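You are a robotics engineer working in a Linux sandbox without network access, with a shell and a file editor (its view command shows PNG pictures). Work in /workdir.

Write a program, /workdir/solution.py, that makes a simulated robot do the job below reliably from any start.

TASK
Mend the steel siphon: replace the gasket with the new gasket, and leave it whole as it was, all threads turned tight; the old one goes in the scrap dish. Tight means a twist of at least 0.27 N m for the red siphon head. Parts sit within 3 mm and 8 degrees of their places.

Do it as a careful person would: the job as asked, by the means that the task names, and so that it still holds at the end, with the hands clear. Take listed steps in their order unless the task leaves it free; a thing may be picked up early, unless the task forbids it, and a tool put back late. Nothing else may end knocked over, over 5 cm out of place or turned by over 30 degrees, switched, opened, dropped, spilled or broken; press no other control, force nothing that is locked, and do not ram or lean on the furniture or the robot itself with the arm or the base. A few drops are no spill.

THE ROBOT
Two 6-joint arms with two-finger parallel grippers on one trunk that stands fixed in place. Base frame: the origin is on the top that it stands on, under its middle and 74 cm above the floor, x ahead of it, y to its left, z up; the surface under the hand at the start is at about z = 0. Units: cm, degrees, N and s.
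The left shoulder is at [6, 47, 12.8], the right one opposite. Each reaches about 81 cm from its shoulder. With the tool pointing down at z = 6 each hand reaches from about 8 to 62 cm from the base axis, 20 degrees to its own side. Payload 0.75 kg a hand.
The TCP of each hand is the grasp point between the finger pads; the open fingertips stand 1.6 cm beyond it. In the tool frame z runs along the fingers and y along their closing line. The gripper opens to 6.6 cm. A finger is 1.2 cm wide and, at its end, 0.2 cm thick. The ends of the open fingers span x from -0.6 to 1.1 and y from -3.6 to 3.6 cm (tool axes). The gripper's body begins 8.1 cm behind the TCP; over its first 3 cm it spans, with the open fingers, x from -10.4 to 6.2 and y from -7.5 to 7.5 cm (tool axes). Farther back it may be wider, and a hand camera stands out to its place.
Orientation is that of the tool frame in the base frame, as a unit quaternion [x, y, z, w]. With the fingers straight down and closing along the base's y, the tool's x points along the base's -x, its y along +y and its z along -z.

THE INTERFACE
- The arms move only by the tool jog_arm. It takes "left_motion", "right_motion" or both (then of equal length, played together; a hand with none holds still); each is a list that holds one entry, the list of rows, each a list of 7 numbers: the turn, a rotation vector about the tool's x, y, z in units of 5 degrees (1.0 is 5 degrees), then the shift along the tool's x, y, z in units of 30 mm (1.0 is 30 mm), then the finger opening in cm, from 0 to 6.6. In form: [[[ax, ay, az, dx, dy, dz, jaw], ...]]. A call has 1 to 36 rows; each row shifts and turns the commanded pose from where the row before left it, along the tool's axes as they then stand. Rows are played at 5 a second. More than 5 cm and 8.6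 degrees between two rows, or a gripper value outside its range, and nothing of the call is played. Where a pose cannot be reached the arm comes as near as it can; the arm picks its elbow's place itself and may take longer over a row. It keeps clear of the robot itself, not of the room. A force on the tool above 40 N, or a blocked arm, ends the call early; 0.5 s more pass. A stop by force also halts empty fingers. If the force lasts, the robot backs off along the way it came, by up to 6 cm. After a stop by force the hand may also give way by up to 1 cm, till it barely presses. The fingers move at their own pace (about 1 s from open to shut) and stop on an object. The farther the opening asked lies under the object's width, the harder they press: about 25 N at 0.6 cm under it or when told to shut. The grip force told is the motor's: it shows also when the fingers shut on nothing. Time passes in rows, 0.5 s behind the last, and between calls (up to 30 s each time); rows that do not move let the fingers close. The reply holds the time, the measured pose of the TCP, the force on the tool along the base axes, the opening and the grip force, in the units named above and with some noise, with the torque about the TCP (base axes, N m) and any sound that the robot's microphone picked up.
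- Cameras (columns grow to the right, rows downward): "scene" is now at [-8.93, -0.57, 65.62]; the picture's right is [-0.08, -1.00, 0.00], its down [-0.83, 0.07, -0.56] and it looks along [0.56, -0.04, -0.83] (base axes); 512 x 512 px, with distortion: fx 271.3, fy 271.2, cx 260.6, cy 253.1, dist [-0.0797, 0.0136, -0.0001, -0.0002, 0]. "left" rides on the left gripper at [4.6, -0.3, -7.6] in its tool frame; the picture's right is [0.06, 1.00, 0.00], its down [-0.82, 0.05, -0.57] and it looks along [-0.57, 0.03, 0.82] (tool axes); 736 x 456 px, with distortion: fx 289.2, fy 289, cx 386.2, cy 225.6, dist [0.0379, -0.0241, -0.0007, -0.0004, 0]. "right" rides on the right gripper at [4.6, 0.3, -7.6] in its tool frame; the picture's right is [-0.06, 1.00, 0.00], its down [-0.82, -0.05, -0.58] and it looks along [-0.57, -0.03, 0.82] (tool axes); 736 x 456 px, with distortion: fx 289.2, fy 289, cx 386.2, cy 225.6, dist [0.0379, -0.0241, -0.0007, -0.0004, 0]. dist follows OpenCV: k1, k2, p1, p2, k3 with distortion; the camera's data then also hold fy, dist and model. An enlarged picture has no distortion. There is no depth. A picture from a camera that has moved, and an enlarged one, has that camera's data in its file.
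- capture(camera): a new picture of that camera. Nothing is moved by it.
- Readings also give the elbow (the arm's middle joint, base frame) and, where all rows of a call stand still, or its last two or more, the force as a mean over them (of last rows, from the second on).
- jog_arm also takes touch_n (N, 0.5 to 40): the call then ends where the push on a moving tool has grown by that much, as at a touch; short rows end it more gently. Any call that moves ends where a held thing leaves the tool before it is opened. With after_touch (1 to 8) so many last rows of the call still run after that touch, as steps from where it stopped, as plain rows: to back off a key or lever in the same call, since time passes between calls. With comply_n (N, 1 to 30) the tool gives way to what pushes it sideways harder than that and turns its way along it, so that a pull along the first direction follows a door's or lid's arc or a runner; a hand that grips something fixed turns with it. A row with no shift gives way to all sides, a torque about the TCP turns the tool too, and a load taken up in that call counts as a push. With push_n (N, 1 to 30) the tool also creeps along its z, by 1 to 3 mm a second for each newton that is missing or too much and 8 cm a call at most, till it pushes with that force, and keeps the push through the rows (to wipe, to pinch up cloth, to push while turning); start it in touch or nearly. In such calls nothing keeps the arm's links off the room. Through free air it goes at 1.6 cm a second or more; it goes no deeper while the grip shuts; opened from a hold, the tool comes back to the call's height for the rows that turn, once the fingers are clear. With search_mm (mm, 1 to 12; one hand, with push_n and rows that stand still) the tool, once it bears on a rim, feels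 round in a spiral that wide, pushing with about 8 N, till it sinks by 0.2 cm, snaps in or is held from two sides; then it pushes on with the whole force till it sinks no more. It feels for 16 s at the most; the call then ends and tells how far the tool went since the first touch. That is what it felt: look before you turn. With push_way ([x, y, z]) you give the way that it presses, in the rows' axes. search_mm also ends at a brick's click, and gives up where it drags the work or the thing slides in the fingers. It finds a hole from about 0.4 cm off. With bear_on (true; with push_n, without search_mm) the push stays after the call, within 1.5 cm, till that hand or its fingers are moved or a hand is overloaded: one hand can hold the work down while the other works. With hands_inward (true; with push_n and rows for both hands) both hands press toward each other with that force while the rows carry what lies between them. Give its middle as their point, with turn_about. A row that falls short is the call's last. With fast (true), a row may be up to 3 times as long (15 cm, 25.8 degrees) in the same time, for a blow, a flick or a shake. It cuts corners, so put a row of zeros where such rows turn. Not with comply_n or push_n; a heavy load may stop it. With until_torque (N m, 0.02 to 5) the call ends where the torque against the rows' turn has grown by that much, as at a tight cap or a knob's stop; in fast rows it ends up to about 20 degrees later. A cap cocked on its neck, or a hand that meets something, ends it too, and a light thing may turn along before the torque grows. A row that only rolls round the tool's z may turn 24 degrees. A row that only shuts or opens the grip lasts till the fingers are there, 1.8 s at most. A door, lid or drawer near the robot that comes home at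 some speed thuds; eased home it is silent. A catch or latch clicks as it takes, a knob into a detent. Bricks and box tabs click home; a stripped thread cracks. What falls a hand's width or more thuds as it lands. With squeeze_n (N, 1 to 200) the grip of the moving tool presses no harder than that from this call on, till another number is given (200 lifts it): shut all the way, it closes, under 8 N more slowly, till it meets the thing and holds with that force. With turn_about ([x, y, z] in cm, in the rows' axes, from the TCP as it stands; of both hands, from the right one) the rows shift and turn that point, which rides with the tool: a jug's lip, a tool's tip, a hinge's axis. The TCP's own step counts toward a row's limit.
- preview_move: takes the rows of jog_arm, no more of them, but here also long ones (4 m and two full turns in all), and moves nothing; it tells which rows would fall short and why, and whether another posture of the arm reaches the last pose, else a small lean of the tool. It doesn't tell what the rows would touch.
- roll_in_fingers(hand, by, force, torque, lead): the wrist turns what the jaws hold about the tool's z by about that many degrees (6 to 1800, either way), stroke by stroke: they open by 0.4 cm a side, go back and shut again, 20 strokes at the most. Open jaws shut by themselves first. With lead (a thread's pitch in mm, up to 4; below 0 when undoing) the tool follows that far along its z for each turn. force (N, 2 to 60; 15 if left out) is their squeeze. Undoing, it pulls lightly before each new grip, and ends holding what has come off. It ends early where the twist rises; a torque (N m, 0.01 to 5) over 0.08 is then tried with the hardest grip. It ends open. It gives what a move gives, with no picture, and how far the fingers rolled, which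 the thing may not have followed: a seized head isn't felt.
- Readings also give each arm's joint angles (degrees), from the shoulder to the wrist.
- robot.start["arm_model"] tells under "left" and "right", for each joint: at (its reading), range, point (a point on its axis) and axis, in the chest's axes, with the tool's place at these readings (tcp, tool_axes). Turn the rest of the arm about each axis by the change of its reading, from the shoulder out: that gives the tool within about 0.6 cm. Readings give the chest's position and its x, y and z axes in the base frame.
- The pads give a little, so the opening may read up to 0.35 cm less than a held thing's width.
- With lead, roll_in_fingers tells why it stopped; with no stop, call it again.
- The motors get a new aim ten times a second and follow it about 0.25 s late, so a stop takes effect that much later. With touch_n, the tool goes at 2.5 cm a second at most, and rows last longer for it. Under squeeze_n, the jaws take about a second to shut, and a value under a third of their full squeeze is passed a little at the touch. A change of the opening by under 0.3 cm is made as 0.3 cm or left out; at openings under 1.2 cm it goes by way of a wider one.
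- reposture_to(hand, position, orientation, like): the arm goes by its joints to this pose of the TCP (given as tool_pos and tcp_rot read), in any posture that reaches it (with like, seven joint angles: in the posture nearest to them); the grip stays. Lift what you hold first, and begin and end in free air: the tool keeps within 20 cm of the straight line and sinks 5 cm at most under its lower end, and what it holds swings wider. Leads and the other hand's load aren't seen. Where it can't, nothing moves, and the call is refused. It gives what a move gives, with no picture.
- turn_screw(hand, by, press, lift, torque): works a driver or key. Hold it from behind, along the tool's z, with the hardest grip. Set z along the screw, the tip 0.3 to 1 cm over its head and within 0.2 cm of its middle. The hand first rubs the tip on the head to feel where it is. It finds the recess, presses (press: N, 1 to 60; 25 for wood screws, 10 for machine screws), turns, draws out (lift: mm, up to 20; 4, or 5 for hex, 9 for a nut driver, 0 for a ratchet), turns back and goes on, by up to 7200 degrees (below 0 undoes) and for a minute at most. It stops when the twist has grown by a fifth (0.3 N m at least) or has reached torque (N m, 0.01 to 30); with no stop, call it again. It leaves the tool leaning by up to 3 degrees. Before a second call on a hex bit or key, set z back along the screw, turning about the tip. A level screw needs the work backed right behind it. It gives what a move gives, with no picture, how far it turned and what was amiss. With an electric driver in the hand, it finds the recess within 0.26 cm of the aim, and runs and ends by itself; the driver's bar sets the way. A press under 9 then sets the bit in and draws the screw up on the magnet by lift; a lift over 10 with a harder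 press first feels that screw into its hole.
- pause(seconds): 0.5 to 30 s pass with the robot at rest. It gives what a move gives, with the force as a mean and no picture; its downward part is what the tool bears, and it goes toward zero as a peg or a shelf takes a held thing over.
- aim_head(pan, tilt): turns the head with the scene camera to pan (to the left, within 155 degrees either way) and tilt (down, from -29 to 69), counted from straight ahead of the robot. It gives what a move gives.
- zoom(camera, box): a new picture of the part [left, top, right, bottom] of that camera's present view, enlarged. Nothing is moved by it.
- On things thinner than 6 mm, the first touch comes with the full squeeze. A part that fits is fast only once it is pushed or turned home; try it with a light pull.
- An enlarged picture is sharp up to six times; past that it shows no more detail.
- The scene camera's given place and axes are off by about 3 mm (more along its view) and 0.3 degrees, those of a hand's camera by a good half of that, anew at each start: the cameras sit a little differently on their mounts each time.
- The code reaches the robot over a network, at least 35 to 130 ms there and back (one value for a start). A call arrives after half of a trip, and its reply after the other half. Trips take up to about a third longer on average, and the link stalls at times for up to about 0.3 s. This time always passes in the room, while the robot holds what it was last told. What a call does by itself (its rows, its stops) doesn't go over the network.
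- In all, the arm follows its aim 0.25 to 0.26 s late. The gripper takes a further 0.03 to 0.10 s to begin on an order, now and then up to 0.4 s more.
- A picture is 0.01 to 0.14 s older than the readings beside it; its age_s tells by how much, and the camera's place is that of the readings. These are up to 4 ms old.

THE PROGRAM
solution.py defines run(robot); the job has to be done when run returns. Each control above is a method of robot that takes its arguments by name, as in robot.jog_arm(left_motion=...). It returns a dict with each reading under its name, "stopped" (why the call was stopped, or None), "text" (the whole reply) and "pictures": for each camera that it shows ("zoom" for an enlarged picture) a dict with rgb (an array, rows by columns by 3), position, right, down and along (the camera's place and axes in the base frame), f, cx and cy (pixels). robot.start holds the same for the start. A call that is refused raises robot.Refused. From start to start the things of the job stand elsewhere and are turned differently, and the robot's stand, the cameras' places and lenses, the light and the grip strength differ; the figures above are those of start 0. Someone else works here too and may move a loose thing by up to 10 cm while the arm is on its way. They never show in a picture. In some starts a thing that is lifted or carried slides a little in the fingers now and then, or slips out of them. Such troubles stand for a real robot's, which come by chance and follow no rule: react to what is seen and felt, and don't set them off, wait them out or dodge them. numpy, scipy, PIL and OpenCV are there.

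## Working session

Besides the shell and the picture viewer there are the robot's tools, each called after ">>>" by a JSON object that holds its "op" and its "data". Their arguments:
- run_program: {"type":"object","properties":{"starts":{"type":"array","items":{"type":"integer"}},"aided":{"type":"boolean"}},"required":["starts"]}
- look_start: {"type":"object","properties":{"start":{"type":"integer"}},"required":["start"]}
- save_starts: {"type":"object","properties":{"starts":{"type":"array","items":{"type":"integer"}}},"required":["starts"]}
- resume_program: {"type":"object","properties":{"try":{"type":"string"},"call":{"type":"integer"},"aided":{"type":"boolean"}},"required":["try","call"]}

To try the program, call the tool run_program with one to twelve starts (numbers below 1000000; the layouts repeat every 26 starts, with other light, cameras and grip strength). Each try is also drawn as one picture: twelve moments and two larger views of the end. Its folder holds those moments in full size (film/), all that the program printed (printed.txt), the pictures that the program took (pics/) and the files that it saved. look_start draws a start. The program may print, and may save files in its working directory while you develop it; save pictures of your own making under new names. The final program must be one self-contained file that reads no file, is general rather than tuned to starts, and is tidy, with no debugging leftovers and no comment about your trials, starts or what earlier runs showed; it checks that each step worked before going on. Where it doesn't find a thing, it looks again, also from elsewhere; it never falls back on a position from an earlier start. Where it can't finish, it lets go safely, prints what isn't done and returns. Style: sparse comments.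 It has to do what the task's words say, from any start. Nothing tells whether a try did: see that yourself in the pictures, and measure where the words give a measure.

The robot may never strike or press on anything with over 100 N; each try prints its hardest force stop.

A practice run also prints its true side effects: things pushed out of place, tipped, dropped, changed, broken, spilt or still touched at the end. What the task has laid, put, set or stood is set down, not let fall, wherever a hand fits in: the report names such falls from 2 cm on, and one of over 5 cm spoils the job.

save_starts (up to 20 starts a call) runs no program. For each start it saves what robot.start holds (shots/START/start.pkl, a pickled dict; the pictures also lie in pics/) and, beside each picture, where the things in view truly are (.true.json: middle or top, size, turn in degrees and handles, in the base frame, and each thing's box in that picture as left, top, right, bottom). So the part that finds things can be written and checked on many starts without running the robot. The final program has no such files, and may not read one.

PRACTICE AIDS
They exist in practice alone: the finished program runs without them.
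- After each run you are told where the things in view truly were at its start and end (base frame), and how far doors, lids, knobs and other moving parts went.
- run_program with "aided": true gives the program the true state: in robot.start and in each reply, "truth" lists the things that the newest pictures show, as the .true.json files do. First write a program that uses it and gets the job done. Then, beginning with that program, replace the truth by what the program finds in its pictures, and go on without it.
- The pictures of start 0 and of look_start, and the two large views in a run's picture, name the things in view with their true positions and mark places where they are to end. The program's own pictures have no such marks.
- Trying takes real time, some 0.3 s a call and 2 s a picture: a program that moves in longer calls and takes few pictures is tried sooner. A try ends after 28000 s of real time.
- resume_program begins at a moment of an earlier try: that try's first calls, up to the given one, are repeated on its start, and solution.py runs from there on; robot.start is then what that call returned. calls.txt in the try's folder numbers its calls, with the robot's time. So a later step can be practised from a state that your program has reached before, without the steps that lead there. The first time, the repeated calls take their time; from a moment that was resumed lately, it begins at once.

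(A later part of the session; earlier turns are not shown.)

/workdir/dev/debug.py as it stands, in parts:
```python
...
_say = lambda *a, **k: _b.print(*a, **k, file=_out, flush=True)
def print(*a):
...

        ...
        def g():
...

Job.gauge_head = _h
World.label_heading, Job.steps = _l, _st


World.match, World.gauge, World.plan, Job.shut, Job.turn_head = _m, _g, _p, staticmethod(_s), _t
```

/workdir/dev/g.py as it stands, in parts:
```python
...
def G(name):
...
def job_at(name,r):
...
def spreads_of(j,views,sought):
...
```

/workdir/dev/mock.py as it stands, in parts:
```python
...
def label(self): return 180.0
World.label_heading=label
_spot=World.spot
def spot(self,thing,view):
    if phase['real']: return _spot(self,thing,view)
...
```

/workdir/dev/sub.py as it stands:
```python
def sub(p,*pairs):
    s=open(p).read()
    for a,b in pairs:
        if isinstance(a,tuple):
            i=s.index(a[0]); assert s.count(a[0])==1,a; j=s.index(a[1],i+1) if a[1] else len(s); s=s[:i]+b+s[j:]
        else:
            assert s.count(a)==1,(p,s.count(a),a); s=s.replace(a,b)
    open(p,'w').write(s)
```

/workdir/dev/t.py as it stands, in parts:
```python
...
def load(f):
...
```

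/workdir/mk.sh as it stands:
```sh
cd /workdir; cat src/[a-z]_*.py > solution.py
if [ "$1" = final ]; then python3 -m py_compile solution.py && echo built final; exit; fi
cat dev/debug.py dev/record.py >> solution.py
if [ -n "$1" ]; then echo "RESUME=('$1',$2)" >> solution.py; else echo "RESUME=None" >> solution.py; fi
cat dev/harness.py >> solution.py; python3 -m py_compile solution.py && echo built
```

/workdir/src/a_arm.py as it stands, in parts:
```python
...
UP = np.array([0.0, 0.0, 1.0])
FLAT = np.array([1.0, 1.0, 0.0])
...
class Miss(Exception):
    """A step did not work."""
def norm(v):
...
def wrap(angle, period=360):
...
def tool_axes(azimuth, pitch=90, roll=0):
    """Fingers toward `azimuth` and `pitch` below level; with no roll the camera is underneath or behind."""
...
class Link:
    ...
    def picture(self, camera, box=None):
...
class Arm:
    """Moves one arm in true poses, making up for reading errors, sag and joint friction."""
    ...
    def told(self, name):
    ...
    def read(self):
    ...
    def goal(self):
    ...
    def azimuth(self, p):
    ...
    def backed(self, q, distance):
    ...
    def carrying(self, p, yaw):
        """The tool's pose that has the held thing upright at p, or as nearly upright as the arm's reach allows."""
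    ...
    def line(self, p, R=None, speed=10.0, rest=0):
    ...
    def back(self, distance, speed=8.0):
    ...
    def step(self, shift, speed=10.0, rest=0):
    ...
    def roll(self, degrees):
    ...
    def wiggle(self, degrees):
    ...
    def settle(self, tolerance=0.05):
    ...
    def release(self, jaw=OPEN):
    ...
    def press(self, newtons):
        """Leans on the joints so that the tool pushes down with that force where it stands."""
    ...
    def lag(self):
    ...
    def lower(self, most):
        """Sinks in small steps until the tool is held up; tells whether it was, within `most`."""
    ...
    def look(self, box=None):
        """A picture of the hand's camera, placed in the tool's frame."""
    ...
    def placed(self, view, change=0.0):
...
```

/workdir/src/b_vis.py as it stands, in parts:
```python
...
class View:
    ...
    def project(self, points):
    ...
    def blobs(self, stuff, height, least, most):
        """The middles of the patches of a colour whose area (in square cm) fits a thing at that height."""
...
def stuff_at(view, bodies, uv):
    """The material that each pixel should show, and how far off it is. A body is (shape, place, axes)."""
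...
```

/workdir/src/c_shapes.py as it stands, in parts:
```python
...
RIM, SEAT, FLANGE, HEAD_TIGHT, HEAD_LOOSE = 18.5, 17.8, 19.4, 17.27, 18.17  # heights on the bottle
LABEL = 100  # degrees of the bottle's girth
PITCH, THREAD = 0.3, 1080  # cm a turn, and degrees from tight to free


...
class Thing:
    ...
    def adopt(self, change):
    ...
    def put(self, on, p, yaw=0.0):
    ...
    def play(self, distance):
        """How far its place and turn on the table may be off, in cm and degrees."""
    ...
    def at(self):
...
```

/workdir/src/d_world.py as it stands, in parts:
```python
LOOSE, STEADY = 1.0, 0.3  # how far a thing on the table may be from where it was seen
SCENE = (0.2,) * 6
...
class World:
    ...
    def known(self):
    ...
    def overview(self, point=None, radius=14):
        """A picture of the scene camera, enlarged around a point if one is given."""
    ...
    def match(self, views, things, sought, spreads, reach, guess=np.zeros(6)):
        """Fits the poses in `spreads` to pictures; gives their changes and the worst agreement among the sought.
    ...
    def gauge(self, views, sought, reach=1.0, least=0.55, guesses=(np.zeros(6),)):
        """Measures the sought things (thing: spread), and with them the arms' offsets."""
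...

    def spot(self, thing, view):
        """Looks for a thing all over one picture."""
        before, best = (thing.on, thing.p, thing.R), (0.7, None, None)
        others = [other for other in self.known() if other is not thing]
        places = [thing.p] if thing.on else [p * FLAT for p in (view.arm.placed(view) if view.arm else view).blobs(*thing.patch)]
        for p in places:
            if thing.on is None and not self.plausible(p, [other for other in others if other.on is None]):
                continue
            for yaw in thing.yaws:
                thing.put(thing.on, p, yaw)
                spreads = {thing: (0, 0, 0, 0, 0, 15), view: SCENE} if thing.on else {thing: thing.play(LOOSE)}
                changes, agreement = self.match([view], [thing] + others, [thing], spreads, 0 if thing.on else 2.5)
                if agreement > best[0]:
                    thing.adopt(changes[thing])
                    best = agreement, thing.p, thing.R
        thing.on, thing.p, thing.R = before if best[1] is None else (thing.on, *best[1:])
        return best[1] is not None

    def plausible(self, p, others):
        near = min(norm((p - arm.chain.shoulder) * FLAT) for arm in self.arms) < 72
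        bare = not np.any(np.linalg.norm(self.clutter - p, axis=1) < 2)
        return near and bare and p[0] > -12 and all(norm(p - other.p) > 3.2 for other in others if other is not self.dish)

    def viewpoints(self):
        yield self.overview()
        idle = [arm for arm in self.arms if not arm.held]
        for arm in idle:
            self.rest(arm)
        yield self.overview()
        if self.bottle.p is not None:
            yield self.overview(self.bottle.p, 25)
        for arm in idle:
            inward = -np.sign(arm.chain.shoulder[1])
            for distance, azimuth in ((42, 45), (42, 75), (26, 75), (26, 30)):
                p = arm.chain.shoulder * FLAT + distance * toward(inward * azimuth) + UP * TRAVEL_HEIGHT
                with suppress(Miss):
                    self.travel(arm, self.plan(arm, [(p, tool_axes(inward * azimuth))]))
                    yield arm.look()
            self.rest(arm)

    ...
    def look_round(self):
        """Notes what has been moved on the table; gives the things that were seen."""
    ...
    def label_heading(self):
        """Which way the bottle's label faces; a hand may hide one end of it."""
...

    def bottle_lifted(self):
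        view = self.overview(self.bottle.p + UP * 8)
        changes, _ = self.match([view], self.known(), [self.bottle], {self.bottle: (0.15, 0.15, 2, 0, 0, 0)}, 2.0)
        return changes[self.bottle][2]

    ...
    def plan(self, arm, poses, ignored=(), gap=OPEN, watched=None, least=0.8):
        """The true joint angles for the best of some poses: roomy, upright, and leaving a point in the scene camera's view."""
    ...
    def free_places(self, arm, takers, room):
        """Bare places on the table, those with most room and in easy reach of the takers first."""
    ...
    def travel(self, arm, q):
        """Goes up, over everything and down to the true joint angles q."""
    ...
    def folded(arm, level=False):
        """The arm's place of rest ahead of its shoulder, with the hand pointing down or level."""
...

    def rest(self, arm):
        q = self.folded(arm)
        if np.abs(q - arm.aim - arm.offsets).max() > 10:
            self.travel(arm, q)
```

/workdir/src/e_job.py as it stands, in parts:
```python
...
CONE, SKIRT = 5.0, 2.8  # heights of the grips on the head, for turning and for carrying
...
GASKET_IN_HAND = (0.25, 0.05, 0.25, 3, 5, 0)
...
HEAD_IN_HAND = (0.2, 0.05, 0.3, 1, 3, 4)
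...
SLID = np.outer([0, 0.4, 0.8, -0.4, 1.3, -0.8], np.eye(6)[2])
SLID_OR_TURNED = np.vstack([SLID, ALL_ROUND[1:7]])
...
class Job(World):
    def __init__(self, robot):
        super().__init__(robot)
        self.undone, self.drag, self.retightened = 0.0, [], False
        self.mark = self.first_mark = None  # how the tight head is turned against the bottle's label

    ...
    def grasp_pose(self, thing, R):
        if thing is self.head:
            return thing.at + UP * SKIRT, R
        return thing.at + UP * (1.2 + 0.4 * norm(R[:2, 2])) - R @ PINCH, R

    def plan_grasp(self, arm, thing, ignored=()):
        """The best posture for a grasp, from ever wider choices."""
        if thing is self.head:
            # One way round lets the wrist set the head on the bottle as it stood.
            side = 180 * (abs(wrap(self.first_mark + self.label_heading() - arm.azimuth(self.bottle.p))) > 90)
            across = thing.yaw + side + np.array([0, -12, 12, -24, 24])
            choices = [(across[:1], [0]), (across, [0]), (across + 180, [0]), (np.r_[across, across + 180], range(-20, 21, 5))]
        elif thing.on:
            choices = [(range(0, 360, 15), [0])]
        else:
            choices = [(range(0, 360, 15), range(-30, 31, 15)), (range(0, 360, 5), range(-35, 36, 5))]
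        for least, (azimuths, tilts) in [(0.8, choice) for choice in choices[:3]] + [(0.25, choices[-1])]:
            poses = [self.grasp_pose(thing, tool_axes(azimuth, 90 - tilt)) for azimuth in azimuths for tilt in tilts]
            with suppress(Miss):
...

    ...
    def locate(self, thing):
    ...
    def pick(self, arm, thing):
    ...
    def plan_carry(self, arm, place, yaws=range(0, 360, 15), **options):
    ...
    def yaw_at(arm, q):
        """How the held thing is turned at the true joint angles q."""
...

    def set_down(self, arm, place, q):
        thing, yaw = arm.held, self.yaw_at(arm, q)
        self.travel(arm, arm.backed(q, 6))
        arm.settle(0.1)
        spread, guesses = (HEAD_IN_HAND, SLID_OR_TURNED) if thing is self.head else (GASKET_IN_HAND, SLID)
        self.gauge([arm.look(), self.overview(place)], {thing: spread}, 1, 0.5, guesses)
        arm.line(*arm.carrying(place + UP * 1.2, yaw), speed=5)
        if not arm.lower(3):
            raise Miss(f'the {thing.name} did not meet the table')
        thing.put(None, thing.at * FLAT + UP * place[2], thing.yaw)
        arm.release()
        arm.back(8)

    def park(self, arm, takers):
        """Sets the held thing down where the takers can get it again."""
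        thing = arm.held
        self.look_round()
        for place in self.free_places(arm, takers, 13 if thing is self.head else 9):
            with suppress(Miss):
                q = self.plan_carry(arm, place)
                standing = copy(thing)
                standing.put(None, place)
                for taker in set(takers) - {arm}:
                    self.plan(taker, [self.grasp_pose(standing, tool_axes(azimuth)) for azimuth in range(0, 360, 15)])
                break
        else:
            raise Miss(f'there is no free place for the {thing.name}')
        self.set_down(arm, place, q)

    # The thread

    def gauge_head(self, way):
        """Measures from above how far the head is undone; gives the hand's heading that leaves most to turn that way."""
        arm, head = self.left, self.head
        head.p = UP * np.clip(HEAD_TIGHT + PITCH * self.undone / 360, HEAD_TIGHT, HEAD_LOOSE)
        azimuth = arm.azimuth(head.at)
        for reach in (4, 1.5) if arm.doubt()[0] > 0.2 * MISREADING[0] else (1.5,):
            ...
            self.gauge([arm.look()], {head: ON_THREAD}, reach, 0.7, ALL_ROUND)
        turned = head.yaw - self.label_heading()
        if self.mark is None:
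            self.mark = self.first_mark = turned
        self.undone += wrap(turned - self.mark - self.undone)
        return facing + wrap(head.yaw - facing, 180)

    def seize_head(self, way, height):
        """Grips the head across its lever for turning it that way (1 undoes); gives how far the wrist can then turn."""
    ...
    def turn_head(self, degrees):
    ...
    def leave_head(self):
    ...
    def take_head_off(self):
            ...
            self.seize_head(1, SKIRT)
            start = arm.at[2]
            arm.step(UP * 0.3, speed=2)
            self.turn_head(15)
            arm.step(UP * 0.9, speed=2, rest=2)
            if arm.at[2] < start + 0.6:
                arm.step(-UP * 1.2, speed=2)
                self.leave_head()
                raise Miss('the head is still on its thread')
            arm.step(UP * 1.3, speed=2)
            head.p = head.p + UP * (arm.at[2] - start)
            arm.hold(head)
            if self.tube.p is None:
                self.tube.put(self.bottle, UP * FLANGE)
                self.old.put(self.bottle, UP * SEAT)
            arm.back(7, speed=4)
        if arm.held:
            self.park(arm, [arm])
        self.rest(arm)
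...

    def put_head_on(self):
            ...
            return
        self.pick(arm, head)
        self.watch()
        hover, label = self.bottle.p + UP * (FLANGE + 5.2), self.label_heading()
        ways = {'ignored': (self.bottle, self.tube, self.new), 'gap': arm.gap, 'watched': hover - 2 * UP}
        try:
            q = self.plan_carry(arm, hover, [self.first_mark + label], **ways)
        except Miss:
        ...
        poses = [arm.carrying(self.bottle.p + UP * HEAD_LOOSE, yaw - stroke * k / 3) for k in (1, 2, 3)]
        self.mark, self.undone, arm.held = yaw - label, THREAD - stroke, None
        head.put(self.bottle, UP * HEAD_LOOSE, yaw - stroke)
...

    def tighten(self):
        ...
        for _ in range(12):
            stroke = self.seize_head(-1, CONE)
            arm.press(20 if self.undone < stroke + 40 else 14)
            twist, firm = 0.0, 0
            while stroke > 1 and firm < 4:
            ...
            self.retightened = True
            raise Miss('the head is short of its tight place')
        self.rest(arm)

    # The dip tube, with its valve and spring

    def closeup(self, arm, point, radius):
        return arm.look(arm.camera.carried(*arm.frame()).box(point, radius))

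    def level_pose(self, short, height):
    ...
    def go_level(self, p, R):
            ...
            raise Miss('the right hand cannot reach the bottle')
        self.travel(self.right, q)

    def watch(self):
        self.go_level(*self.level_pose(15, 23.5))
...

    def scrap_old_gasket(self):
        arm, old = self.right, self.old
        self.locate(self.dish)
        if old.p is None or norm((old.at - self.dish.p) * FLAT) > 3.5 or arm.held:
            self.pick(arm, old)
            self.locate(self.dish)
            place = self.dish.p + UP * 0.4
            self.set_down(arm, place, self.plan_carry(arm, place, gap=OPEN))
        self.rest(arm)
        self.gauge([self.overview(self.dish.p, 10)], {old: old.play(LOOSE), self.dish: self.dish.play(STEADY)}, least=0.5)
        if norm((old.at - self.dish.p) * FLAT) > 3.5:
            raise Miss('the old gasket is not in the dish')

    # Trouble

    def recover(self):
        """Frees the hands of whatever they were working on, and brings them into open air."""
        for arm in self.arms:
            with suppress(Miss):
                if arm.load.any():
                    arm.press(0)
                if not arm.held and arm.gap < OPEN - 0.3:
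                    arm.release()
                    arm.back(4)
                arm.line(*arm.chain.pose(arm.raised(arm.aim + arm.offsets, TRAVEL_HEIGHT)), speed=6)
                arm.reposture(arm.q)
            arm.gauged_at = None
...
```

View /workdir/pics/m.png

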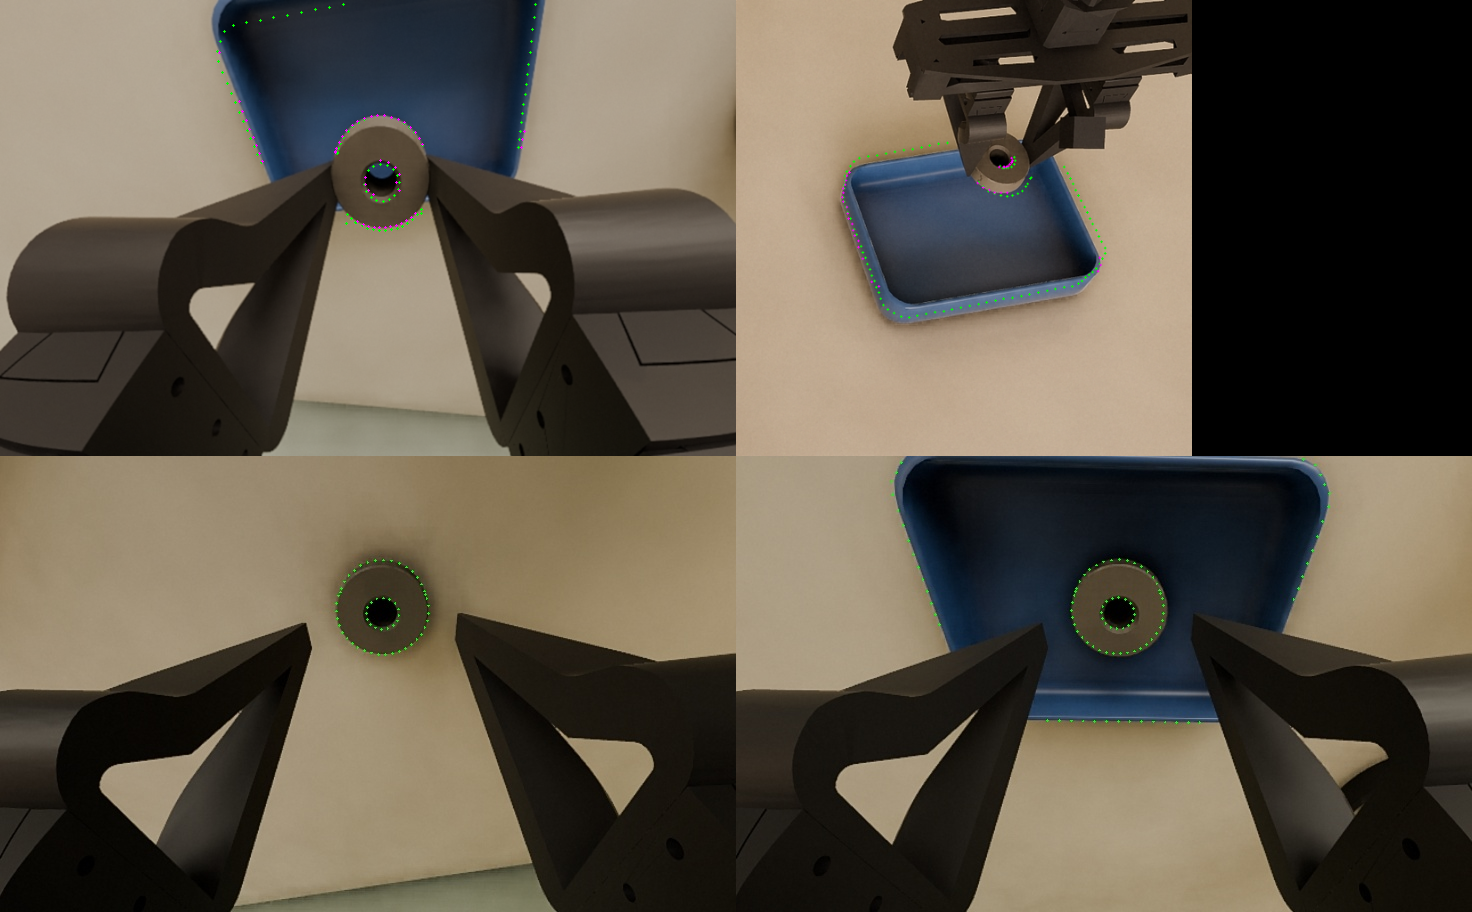

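```bash
cd /workdir && export OMP_NUM_THREADS=1 && cat > /tmp/e1.py <<'E'
exec(open('/workdir/dev/sub.py').read())
sub('/workdir/src/c_shapes.py',
("LABEL = 100  # degrees of the bottle's girth\n","LABEL = 100  # degrees of the bottle's girth\nDISH_FLOOR = 0.4\n"))
sub('/workdir/src/d_world.py',
(("    def spot(self, thing, view):","    def viewpoints(self):"),'''    def spot(self, thing, view):
        """Looks for a thing all over one picture."""
        before, best = (thing.on, thing.p, thing.R), (-np.inf, None, None)
        others = [other for other in self.known() if other is not thing]
        for p in [thing.p] if thing.on else self.candidates(thing, view, others):
            moved = 0 if before[1] is None else norm(p - before[1])
            for yaw in thing.yaws:
                thing.put(thing.on, p, yaw)
                spreads = {thing: (0, 0, 0, 0, 0, 15), view: SCENE} if thing.on else {thing: thing.play(LOOSE)}
                changes, agreement = self.match([view], [thing] + others, [thing], spreads, 0 if thing.on else 2.5)
                if agreement > 0.7 and agreement - 0.005 * moved > best[0]:
                    thing.adopt(changes[thing])
                    best = agreement - 0.005 * moved, thing.p, thing.R
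        thing.on, thing.p, thing.R = before if best[1] is None else (thing.on, *best[1:])
        return best[1] is not None

    def candidates(self, thing, view, others):
        """Places within reach where a patch of the thing's colour shows that nothing else accounts for."""
        view, others = view.arm.placed(view) if view.arm else view, [other for other in others if other is not self.dish]
        bodies = self.fixtures + [body for other in others for body in other.bodies()]
        for patch in view.blobs(*thing.patch):
            p = patch * FLAT + UP * DISH_FLOOR * (thing is not self.dish and self.over_dish(patch))
            near = p[0] > -12 and min(norm((p - arm.chain.shoulder) * FLAT) for arm in self.arms) < 72
            bare = not np.any(np.linalg.norm(self.clutter - p, axis=1) < 2)
            covered = stuff_at(view, bodies, view.project([patch]))[1][0] < norm(patch - view.p)
            if near and bare and not covered and all(norm(p - other.p) > 3.2 for other in others if other.on is None):
                yield p

    def over_dish(self, p):
        return self.dish.p is not None and bool(np.all(abs((p - self.dish.p) @ self.dish.R)[:2] < (6, 4.5)))

'''),
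("""        idle = [arm for arm in self.arms if not arm.held]
        for arm in idle:
            self.rest(arm)
""","""        free = [arm for arm in self.arms if arm.held is not self.tube]
        for arm in free:
            self.rest(arm)
"""),
("        for arm in idle:\n            inward","        for arm in free:\n            inward"),
("""    def bottle_lifted(self):
""","""    def bottle_lifted(self):
        \"\"\"Whether the bottle has come up with what was lifted off it.\"\"\"
"""),
("return changes[self.bottle][2]","return changes[self.bottle][2] > 1"),
)
sub('/workdir/src/e_job.py',
("""        self.undone, self.drag, self.retightened = 0.0, [], False
""","""        self.undone, self.drag, self.retightened, self.scrapped = 0.0, [], False, False
        self.label = self.first_label = None
"""),
(("        if thing is self.head:\n            # One way round","            poses = [self.grasp_pose(thing, tool_axes(azimuth, 90"),'''        if thing is self.head:
            # Only one way round lets the wrist set the head on the bottle as it stood.
            side = 180 * (abs(wrap(self.first_mark + self.label - arm.azimuth(self.bottle.p))) > 90)
            across, tilts = thing.yaw + side + np.array([0, -12, 12, -24, 24]), range(-20, 21, 5)
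            choices = [(across[:1], [0], 0.8), (across, [0], 0.8), (across, tilts, 0.25), (across + 180, tilts, 0.25)]
        elif thing.on:
            choices = [(range(0, 360, 15), [0], 0.8), (range(0, 360, 5), [0], 0.25)]
        else:
            choices = [(range(0, 360, 15), range(-30, 31, 15), 0.8), (range(0, 360, 5), range(-35, 36, 5), 0.25)]
        for azimuths, tilts, least in choices:
'''),
(("    def set_down(self","    # The thread"),'''    def set_down(self, arm, place, q):
        thing, yaw = arm.held, self.yaw_at(arm, q)
        self.travel(arm, arm.backed(q, 6))
        arm.settle(0.1)
        spread, guesses = (HEAD_IN_HAND, SLID_OR_TURNED) if thing is self.head else (GASKET_IN_HAND, SLID)
        view = arm.look()
        self.gauge([view, self.overview(place)], {thing: spread}, 1, 0.5, guesses)
        if self.over_dish(place):
            self.gauge([view], {self.dish: self.dish.play(LOOSE)}, 1.5, 0.45)
            if norm((self.dish.p - place) * FLAT) > 2:
                raise Miss('the dish has been moved')
        arm.line(*arm.carrying(place + UP * 1.2, yaw), speed=5)
        if not arm.lower(3):
            raise Miss(f'the {thing.name} met nothing to stand on')
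        thing.put(None, thing.at * FLAT + UP * place[2], thing.yaw)
        arm.release()
        arm.back(8)

    def park(self, arm, takers):
        """Sets the held thing down where the takers can get it again."""
        thing = arm.held
        self.look_round()
        for least in (1.5, 0.8):
            for place in self.free_places(arm, takers, 13 if thing is self.head else 9):
                standing = copy(thing)
                standing.put(None, place)
                try:
                    q = self.plan_carry(arm, place, least=least)
                    for taker in set(takers) - {arm}:
                        self.plan(taker, [self.grasp_pose(standing, tool_axes(azimuth)) for azimuth in range(0, 360, 15)])
                except Miss:
                    continue
                return self.set_down(arm, place, q)
        raise Miss(f'there is no free place for the {thing.name}')

'''),
("""        turned = head.yaw - self.label_heading()
        if self.mark is None:
            self.mark = self.first_mark = turned
        self.undone += wrap(turned - self.mark - self.undone)
""","""        self.label = self.label_heading()
        if self.mark is None:
            self.first_label = self.label
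            self.mark = self.first_mark = head.yaw - self.label
        self.undone += wrap(head.yaw - self.label - self.mark - self.undone)
"""),
(("            start = arm.at[2]\n            arm.step(UP * 0.3","            head.p = head.p + UP"),'''            start = arm.at[2]
            arm.step(UP * 0.3, speed=2)
            self.turn_head(15)
            arm.step(UP * 0.9, speed=2, rest=2)
            free = arm.at[2] > start + 0.6
            if free:
                arm.step(UP * 1.5, speed=2)
            if not free or self.bottle_lifted():
                arm.step(UP * (start - arm.goal[0][2]), speed=2)
                self.turn_head(90)
                self.leave_head()
                raise Miss('the head is still on its thread')
'''),
("""        self.pick(arm, head)
        self.watch()
        hover, label = self.bottle.p + UP * (FLANGE + 5.2), self.label_heading()
""","""        self.locate(self.bottle)
        self.watch()
        self.label = self.label_heading()
        self.pick(arm, head)
        hover = self.bottle.p + UP * (FLANGE + 5.2)
"""),
("[self.first_mark + label]","[self.first_mark + self.label]"),
("= yaw - label, THREAD","= yaw - self.label, THREAD"),
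("""            raise Miss('the head is short of its tight place')
""","""            raise Miss('the head is short of its tight place')
        drift = wrap(self.label - self.first_label)
        if drift > 12:
            # With no press on it, the bottle turns back with its tight head.
            arm.roll(-min(drift, self.seize_head(-1, CONE)))
            self.leave_head()
            self.gauge_head(-1)
"""),
(("            start = arm.at[2]\n            for _ in range(14):","        if arm.held:\n            self.park(arm, self.arms)"),'''            start, pull = arm.at[2], 2.0
            for _ in range(24):
                # The gasket is worked out with a pull that stays under the bottle's weight.
                arm.press(-pull)
                arm.wiggle(16)
                rise = arm.at[2] - start
                if rise > 0.85:
                    arm.step(UP * 2, speed=3)
                    break
                pull += np.clip(0.7 * (arm.told('ft_force')[2] + 4.5), -4, 2) + 2 * (rise > 0.5)
            arm.press(0)
            if rise <= 0.85 or self.bottle_lifted():
                arm.step(UP * (start + 0.3 - arm.goal[0][2]), speed=2)
                old.put(self.bottle, UP * SEAT)
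                arm.release()
                raise Miss('the old gasket did not come out')
            arm.back(4)
'''),
(("    def scrap_old_gasket(self):","    # Trouble"),'''    def scrap_old_gasket(self):
        arm, old = self.right, self.old
        self.locate(self.dish)
        if not self.scrapped:
            if arm.held is not old:
                self.pass_over(old)
            self.pick(arm, old)
            place = self.dish.p + UP * DISH_FLOOR
            self.set_down(arm, place, self.plan_carry(arm, place))
        self.rest(arm)
        self.scrapped = self.spot(old, self.overview(self.dish.p, 10)) and self.over_dish(old.p)
        if not self.scrapped:
            raise Miss('the old gasket is not in the dish')

    def pass_over(self, thing):
        """Has the left hand bring a thing nearer if the right hand cannot get at it."""
        if not self.left.held:
            self.locate(thing)
            with suppress(Miss):
                self.plan_grasp(self.right, thing)
                return
        self.pick(self.left, thing)
        self.park(self.left, self.arms)
        self.rest(self.left)

'''),
)
E
python3 /tmp/e1.py; cat > /tmp/a4.py <<'E'
exec(open('/workdir/dev/g.py').read())
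for s in (3,5,9,10,11,13,16,18,20,21):
    name=f'030_start{s}'
    r=G(name)[-1]
    j,views,sought=job_at(name,r)
    v=views[0]; p0=j.old.p.copy()
    b=v.blobs(*j.old.patch)
    ok=j.spot(j.old,v)
    ch,ag=j.match(views,j.known(),[j.old],spreads_of(j,views,sought),1)
    print(s,len(b),ok,p0,j.old.p,round(ag,2))
E
python3 /tmp/a4.py
```

```text
3 2 True [ 20.37 -22.25   0.4 ] [ 20.4  -22.16   0.4 ] 0.84
5 2 True [ 16.23 -15.04   0.  ] [ 15.9  -14.98   0.4 ] 0.86
9 3 True [ 11.19 -13.28   0.4 ] [ 10.82 -13.21   0.4 ] 0.87
10 4 True [23.44 -5.54  0.4 ] [22.85 -5.68  0.4 ] 0.85
11 2 True [26.46 -5.86  0.4 ] [26.7  -5.61  0.4 ] 0.89
13 3 True [ 19.17 -10.63   0.4 ] [ 18.86 -10.56   0.4 ] 0.83
16 2 True [ 14.83 -14.63   0.4 ] [ 14.97 -14.77   0.4 ] 0.86
18 2 True [ 23.34 -20.88   0.4 ] [ 23.07 -20.86   0.4 ] 0.84
20 2 True [21.46 -5.96  0.4 ] [21.52 -5.7   0.4 ] 0.87
21 2 True [ 32.76 -18.01   0.4 ] [ 32.17 -17.71   0.4 ] 0.85
```

```bash
cd /workdir && export OMP_NUM_THREADS=1 && cat > /tmp/e2.py <<'E'
exec(open('/workdir/dev/sub.py').read())
sub('/workdir/src/e_job.py',
("""                self.turn_head(90)
                self.leave_head()
""","""                self.leave_head()
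                self.undone -= 360
"""),
("""            arm.roll(-min(drift, self.seize_head(-1, CONE)))
""","""            stroke = self.seize_head(-1, CONE)
            self.turn_head(-min(drift, stroke))
"""),
("""        self.pick(arm, head)
        hover =""","""        self.pick(arm, head)
        self.watch()
        hover ="""),
("""        self.travel(self.right, q)

    def watch""","""        self.go(self.right, q)

    def watch"""),
)
sub('/workdir/src/d_world.py',
(("    def rest(self, arm):",None),'''    def go(self, arm, q):
        if np.abs(q - arm.aim - arm.offsets).max() > 5:
            self.travel(arm, q)

    def rest(self, arm):
        self.go(arm, self.folded(arm))
'''))
sub('/workdir/dev/mock.py',
("World.label_heading=label\n","World.label_heading=label\nWorld.bottle_lifted=lambda s: random.random()<PF\n"),
("            if arm.held:\n                floor","            if arm.held and arm.load.any() and arm.held is j.old: p=p+UP\n            if arm.held:\n                floor"))
sub('/workdir/dev/debug.py',
("Job.gauge_head = _h\n","""Job.gauge_head = _h
_wig = Arm.wiggle


def _w(self, d):
    _wig(self, d)
    _say(f'w[{self.told("ft_force")[2]:.0f} {self.lag():.2f}]', end=' ')


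Arm.wiggle = _w
"""))
E
python3 /tmp/e2.py; ./mk.sh; for s in 0 3 5; do python3 dev/mock.py $s | tail -3; done; for k in 1 2 3 4; do python3 dev/mock.py $k 0.12 $k | tail -2 & done; wait
```

```text
builtTraceback (most recent call last):
  File "/workdir/dev/mock.py", line 83, in <module>
    r=Rb(); ns['run'](r); print('clock',round(r.clock),'jogs',r.n)
            ~~~~~~~~~^^^
  File "solution.py", line 1816, in run
    _run(d)
    ~~~~^^^
  File "solution.py", line 1623, in run
    step()
    ~~~~^^
  File "solution.py", line 1722, in g
    f()
    ~^^
  File "solution.py", line 1129, in survey
    if not self.spot(thing, view) and thing is not self.stand:
           ~~~~~~~~~^^^^^^^^^^^^^
  File "/workdir/dev/mock.py", line 29, in spot
    if phase['real']: return _spot(self,thing,view)
                             ~~~~~^^^^^^^^^^^^^^^^^
  File "solution.py", line 907, in spot
    for p in [thing.p] if thing.on else self.candidates(thing, view, others):
             ^^^^^^^^^^^^^^^^^^^^^^^^^^^^^^^^^^^^^^^^^^^^^^^^^^^^^^^^^^^^^^^
  File "solution.py", line 922, in candidates
    bodies = self.fixtures + [body for other in others for body in other.bodies()]
                                                                   ~~~~~~~~~~~~^^
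  File "solution.py", line 807, in bodies
    p, R = self.frame(changes)
           ~~~~~~~~~~^^^^^^^^^
  File "solution.py", line 801, in frame
    return origin + axes @ p, axes @ R
           ~~~~~~~^~~~~~~~~~
TypeError: unsupported operand type(s) for +: 'NoneType' and 'float'
Traceback (most recent call last):
  File "/workdir/dev/mock.py", line 83, in <module>
    r=Rb(); ns['run'](r); print('clock',round(r.clock),'jogs',r.n)
            ~~~~~~~~~^^^
  File "solution.py", line 1816, in run
    _run(d)
    ~~~~^^^
  File "solution.py", line 1623, in run
    step()
    ~~~~^^
  File "solution.py", line 1722, in g
    f()
    ~^^
  File "solution.py", line 1129, in survey
    if not self.spot(thing, view) and thing is not self.stand:
           ~~~~~~~~~^^^^^^^^^^^^^
  File "/workdir/dev/mock.py", line 29, in spot
    if phase['real']: return _spot(self,thing,view)
                             ~~~~~^^^^^^^^^^^^^^^^^
  File "solution.py", line 907, in spot
    for p in [thing.p] if thing.on else self.candidates(thing, view, others):
             ^^^^^^^^^^^^^^^^^^^^^^^^^^^^^^^^^^^^^^^^^^^^^^^^^^^^^^^^^^^^^^^
  File "solution.py", line 922, in candidates
    bodies = self.fixtures + [body for other in others for body in other.bodies()]
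                                                                   ~~~~~~~~~~~~^^
  File "solution.py", line 807, in bodies
    p, R = self.frame(changes)
           ~~~~~~~~~~^^^^^^^^^
  File "solution.py", line 801, in frame
    return origin + axes @ p, axes @ R
           ~~~~~~~^~~~~~~~~~
TypeError: unsupported operand type(s) for +: 'NoneType' and 'float'
Traceback (most recent call last):
  File "/workdir/dev/mock.py", line 83, in <module>
    r=Rb(); ns['run'](r); print('clock',round(r.clock),'jogs',r.n)
            ~~~~~~~~~^^^
  File "solution.py", line 1816, in run
    _run(d)
    ~~~~^^^
  File "solution.py", line 1623, in run
    step()
    ~~~~^^
  File "solution.py", line 1722, in g
    f()
    ~^^
  File "solution.py", line 1129, in survey
    if not self.spot(thing, view) and thing is not self.stand:
           ~~~~~~~~~^^^^^^^^^^^^^
  File "/workdir/dev/mock.py", line 29, in spot
    if phase['real']: return _spot(self,thing,view)
                             ~~~~~^^^^^^^^^^^^^^^^^
  File "solution.py", line 907, in spot
    for p in [thing.p] if thing.on else self.candidates(thing, view, others):
             ^^^^^^^^^^^^^^^^^^^^^^^^^^^^^^^^^^^^^^^^^^^^^^^^^^^^^^^^^^^^^^^
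  File "solution.py", line 922, in candidates
    bodies = self.fixtures + [body for other in others for body in other.bodies()]
                                                                   ~~~~~~~~~~~~^^
  File "solution.py", line 807, in bodies
    p, R = self.frame(changes)
           ~~~~~~~~~~^^^^^^^^^
  File "solution.py", line 801, in frame
    return origin + axes @ p, axes @ R
           ~~~~~~~^~~~~~~~~~
TypeError: unsupported operand type(s) for +: 'NoneType' and 'float'
Traceback (most recent call last):
  File "/workdir/dev/mock.py", line 83, in <module>
    r=Rb(); ns['run'](r); print('clock',round(r.clock),'jogs',r.n)
            ~~~~~~~~~^^^
  File "solution.py", line 1816, in run
    _run(d)
    ~~~~^^^
  File "solution.py", line 1623, in run
    step()
    ~~~~^^
  File "solution.py", line 1722, in g
    f()
    ~^^
  File "solution.py", line 1129, in survey
    if not self.spot(thing, view) and thing is not self.stand:
           ~~~~~~~~~^^^^^^^^^^^^^
  File "/workdir/dev/mock.py", line 29, in spot
    if phase['real']: return _spot(self,thing,view)
                             ~~~~~^^^^^^^^^^^^^^^^^
  File "solution.py", line 907, in spot
    for p in [thing.p] if thing.on else self.candidates(thing, view, others):
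             ^^^^^^^^^^^^^^^^^^^^^^^^^^^^^^^^^^^^^^^^^^^^^^^^^^^^^^^^^^^^^^^
  File "solution.py", line 922, in candidates
    bodies = self.fixtures + [body for other in others for body in other.bodies()]
                                                                   ~~~~~~~~~~~~^^
  File "solution.py", line 807, in bodies
    p, R = self.frame(changes)
           ~~~~~~~~~~^^^^^^^^^
  File "solution.py", line 801, in frame
    return origin + axes @ p, axes @ R
           ~~~~~~~^~~~~~~~~~
TypeError: unsupported operand type(s) for +: 'NoneType' and 'float'
Traceback (most recent call last):
  File "/workdir/dev/mock.py", line 83, in <module>
    r=Rb(); ns['run'](r); print('clock',round(r.clock),'jogs',r.n)
            ~~~~~~~~~^^^
  File "solution.py", line 1816, in run
    _run(d)
    ~~~~^^^
  File "solution.py", line 1623, in run
    step()
    ~~~~^^
  File "solution.py", line 1722, in g
    f()
    ~^^
  File "solution.py", line 1129, in survey
    if not self.spot(thing, view) and thing is not self.stand:
           ~~~~~~~~~^^^^^^^^^^^^^
  File "/workdir/dev/mock.py", line 29, in spot
    if phase['real']: return _spot(self,thing,view)
                             ~~~~~^^^^^^^^^^^^^^^^^
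  File "solution.py", line 907, in spot
    for p in [thing.p] if thing.on else self.candidates(thing, view, others):
             ^^^^^^^^^^^^^^^^^^^^^^^^^^^^^^^^^^^^^^^^^^^^^^^^^^^^^^^^^^^^^^^
  File "solution.py", line 922, in candidates
    bodies = self.fixtures + [body for other in others for body in other.bodies()]
                                                                   ~~~~~~~~~~~~^^
  File "solution.py", line 807, in bodies
    p, R = self.frame(changes)
           ~~~~~~~~~~^^^^^^^^^
  File "solution.py", line 801, in frame
    return origin + axes @ p, axes @ R
           ~~~~~~~^~~~~~~~~~
TypeError: unsupported operand type(s) for +: 'NoneType' and 'float'
Traceback (most recent call last):
  File "/workdir/dev/mock.py", line 83, in <module>
    r=Rb(); ns['run'](r); print('clock',round(r.clock),'jogs',r.n)
            ~~~~~~~~~^^^
  File "solution.py", line 1816, in run
    _run(d)
    ~~~~^^^
  File "solution.py", line 1623, in run
    step()
    ~~~~^^
  File "solution.py", line 1722, in g
    f()
    ~^^
  File "solution.py", line 1129, in survey
    if not self.spot(thing, view) and thing is not self.stand:
           ~~~~~~~~~^^^^^^^^^^^^^
  File "/workdir/dev/mock.py", line 29, in spot
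    if phase['real']: return _spot(self,thing,view)
                             ~~~~~^^^^^^^^^^^^^^^^^
  File "solution.py", line 907, in spot
    for p in [thing.p] if thing.on else self.candidates(thing, view, others):
             ^^^^^^^^^^^^^^^^^^^^^^^^^^^^^^^^^^^^^^^^^^^^^^^^^^^^^^^^^^^^^^^
  File "solution.py", line 922, in candidates
    bodies = self.fixtures + [body for other in others for body in other.bodies()]
                                                                   ~~~~~~~~~~~~^^
  File "solution.py", line 807, in bodies
    p, R = self.frame(changes)
           ~~~~~~~~~~^^^^^^^^^
  File "solution.py", line 801, in frame
    return origin + axes @ p, axes @ R
           ~~~~~~~^~~~~~~~~~
TypeError: unsupported operand type(s) for +: 'NoneType' and 'float'
Traceback (most recent call last):
  File "/workdir/dev/mock.py", line 83, in <module>
    r=Rb(); ns['run'](r); print('clock',round(r.clock),'jogs',r.n)
            ~~~~~~~~~^^^
  File "solution.py", line 1816, in run
    _run(d)
    ~~~~^^^
  File "solution.py", line 1623, in run
    step()
    ~~~~^^
  File "solution.py", line 1722, in g
    f()
    ~^^
  File "solution.py", line 1129, in survey
    if not self.spot(thing, view) and thing is not self.stand:
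           ~~~~~~~~~^^^^^^^^^^^^^
  File "/workdir/dev/mock.py", line 29, in spot
    if phase['real']: return _spot(self,thing,view)
                             ~~~~~^^^^^^^^^^^^^^^^^
  File "solution.py", line 907, in spot
    for p in [thing.p] if thing.on else self.candidates(thing, view, others):
             ^^^^^^^^^^^^^^^^^^^^^^^^^^^^^^^^^^^^^^^^^^^^^^^^^^^^^^^^^^^^^^^
  File "solution.py", line 922, in candidates
    bodies = self.fixtures + [body for other in others for body in other.bodies()]
                                                                   ~~~~~~~~~~~~^^
  File "solution.py", line 807, in bodies
    p, R = self.frame(changes)
           ~~~~~~~~~~^^^^^^^^^
  File "solution.py", line 801, in frame
    return origin + axes @ p, axes @ R
           ~~~~~~~^~~~~~~~~~
TypeError: unsupported operand type(s) for +: 'NoneType' and 'float'
```

```bash
cd /workdir && export OMP_NUM_THREADS=1 && cat > /tmp/e2.py <<'E'
exec(open('/workdir/dev/sub.py').read())
sub('/workdir/src/d_world.py',
("""        view, others = view.arm.placed(view) if view.arm else view, [other for other in others if other is not self.dish]
""","""        view = view.arm.placed(view) if view.arm else view
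        others = [other for other in others if other is not self.dish and other.on is not thing]
"""))
E
python3 /tmp/e2.py; cat > dev/mocks.sh <<'E'
cd /workdir; export OMP_NUM_THREADS=1
for s in 0 3 5; do python3 dev/mock.py $s 2>&1 | tail -2 | cut -c1-200 & done; wait; for k in 1 2 3 4; do python3 dev/mock.py $k ${1:-0.1} $k 2>&1 | tail -2 | cut -c1-200 & done; wait
E
chmod +x dev/mocks.sh; ./mk.sh; nproc; time dev/mocks.sh; cat dev/plantest.py | head -40
```

```text
built
1
The gasket is replaced, the head is tight and the old gasket is in the dish.
clock 630 jogs 352
The gasket is replaced, the head is tight and the old gasket is in the dish.
clock 632 jogs 351
The gasket is replaced, the head is tight and the old gasket is in the dish.
clock 632 jogs 351
Not done: taking the head off, lifting the dip tube out, taking the old gasket out, fitting the new gasket, putting the dip tube back, putting the head on, tightening the head, putting the old gasket 
clock 310 jogs 161
The gasket is replaced, the head is tight and the old gasket is in the dish.
clock 740 jogs 407
The gasket is replaced, the head is tight and the old gasket is in the dish.
clock 748 jogs 419
Not done: finding the parts, taking the head off, lifting the dip tube out, taking the old gasket out, fitting the new gasket, putting the dip tube back, putting the head on, tightening the head, putt
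clock 238 jogs 163
exec(open('/workdir/dev/t.py').read())
class Rb: pass
for s in map(int,sys.argv[1:]):
    T=truth(s); r=Rb(); r.start=pickle.load(open(f'/workdir/shots/{s}/start.pkl','rb')); w=Job(r); v=w.scene; L,R=w.arms
    w.head.put(w.bottle,UP*HEAD_TIGHT)
    for th in (w.bottle,w.head,w.dish,w.stand,w.new):
        if not w.spot(th,v): print('nospot',th.name); th.put(None,np.array(T['new gasket']['centre'])*FLAT)
    w.map_table(v)
    for a in w.arms: a.q=a.aim=w.folded(a)
    out=[s,round(w.head.yaw)]; t0=time.time()
    tilt=lambda a,q: round(np.degrees(np.arccos(-a.chain.pose(q)[1][2,2]*.99999)))
    def show(a,q,ign=(),gap=6.6): return f'{a.chain.pose(q)[0].round().astype(int)[:2]} t{tilt(a,q)} j{q[3:].round().astype(int)} c{w.clearance(a,q,gap,w.obstacles(a,ign)):.1f}'
    w.look_round=lambda: []
    def sd(arm,place,q):
        th=arm.held; out.append(th.name[0].upper()+show(arm,q)); th.put(None,place,w.yaw_at(arm,q)); arm.held=None
    w.set_down=sd
    def attempt(f):
        try: f()
        except Miss as m: out.append('NONE:'+str(m))
    w.head.on,w.head.p,w.head.R=L,np.array([0,0,2.8]),tool_axes(0).T@turn(UP*180); L.held=w.head; w.tube.put(w.bottle,UP*FLANGE)
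    attempt(lambda: w.park(L,[L]))
    qa=R.chain.posture(*w.level_pose(0.5,38),LEVEL_WRIST); R.q=qa-40*np.eye(6)[0]; w.tube.p=None
    w.old.on,w.old.p,w.old.R=L,np.array([.33,0,2.5]),tool_axes(0).T; L.held=w.old
    attempt(lambda: w.park(L,w.arms))
    attempt(lambda: out.append('N'+show(L,w.plan_grasp(L,w.new),[w.new],5.2)))
    w.new.p=None
    attempt(lambda: out.append('H'+show(L,w.plan_grasp(L,w.head),[w.head])))
    w.head.put(w.bottle,UP*HEAD_TIGHT,90)
    attempt(lambda: out.append('R'+show(R,w.plan_grasp(R,w.old),[w.old],5.2)))
    w.old.on,w.old.p,w.old.R=R,np.array([.33,0,2.5]),tool_axes(0).T; R.held=w.old
    attempt(lambda: out.append('D'+show(R,w.plan_carry(R,w.dish.p+0.4*UP))))
    print(*out,round(time.time()-t0))
real	1m28.321s
user	2m20.570s
sys	0m1.099s
```

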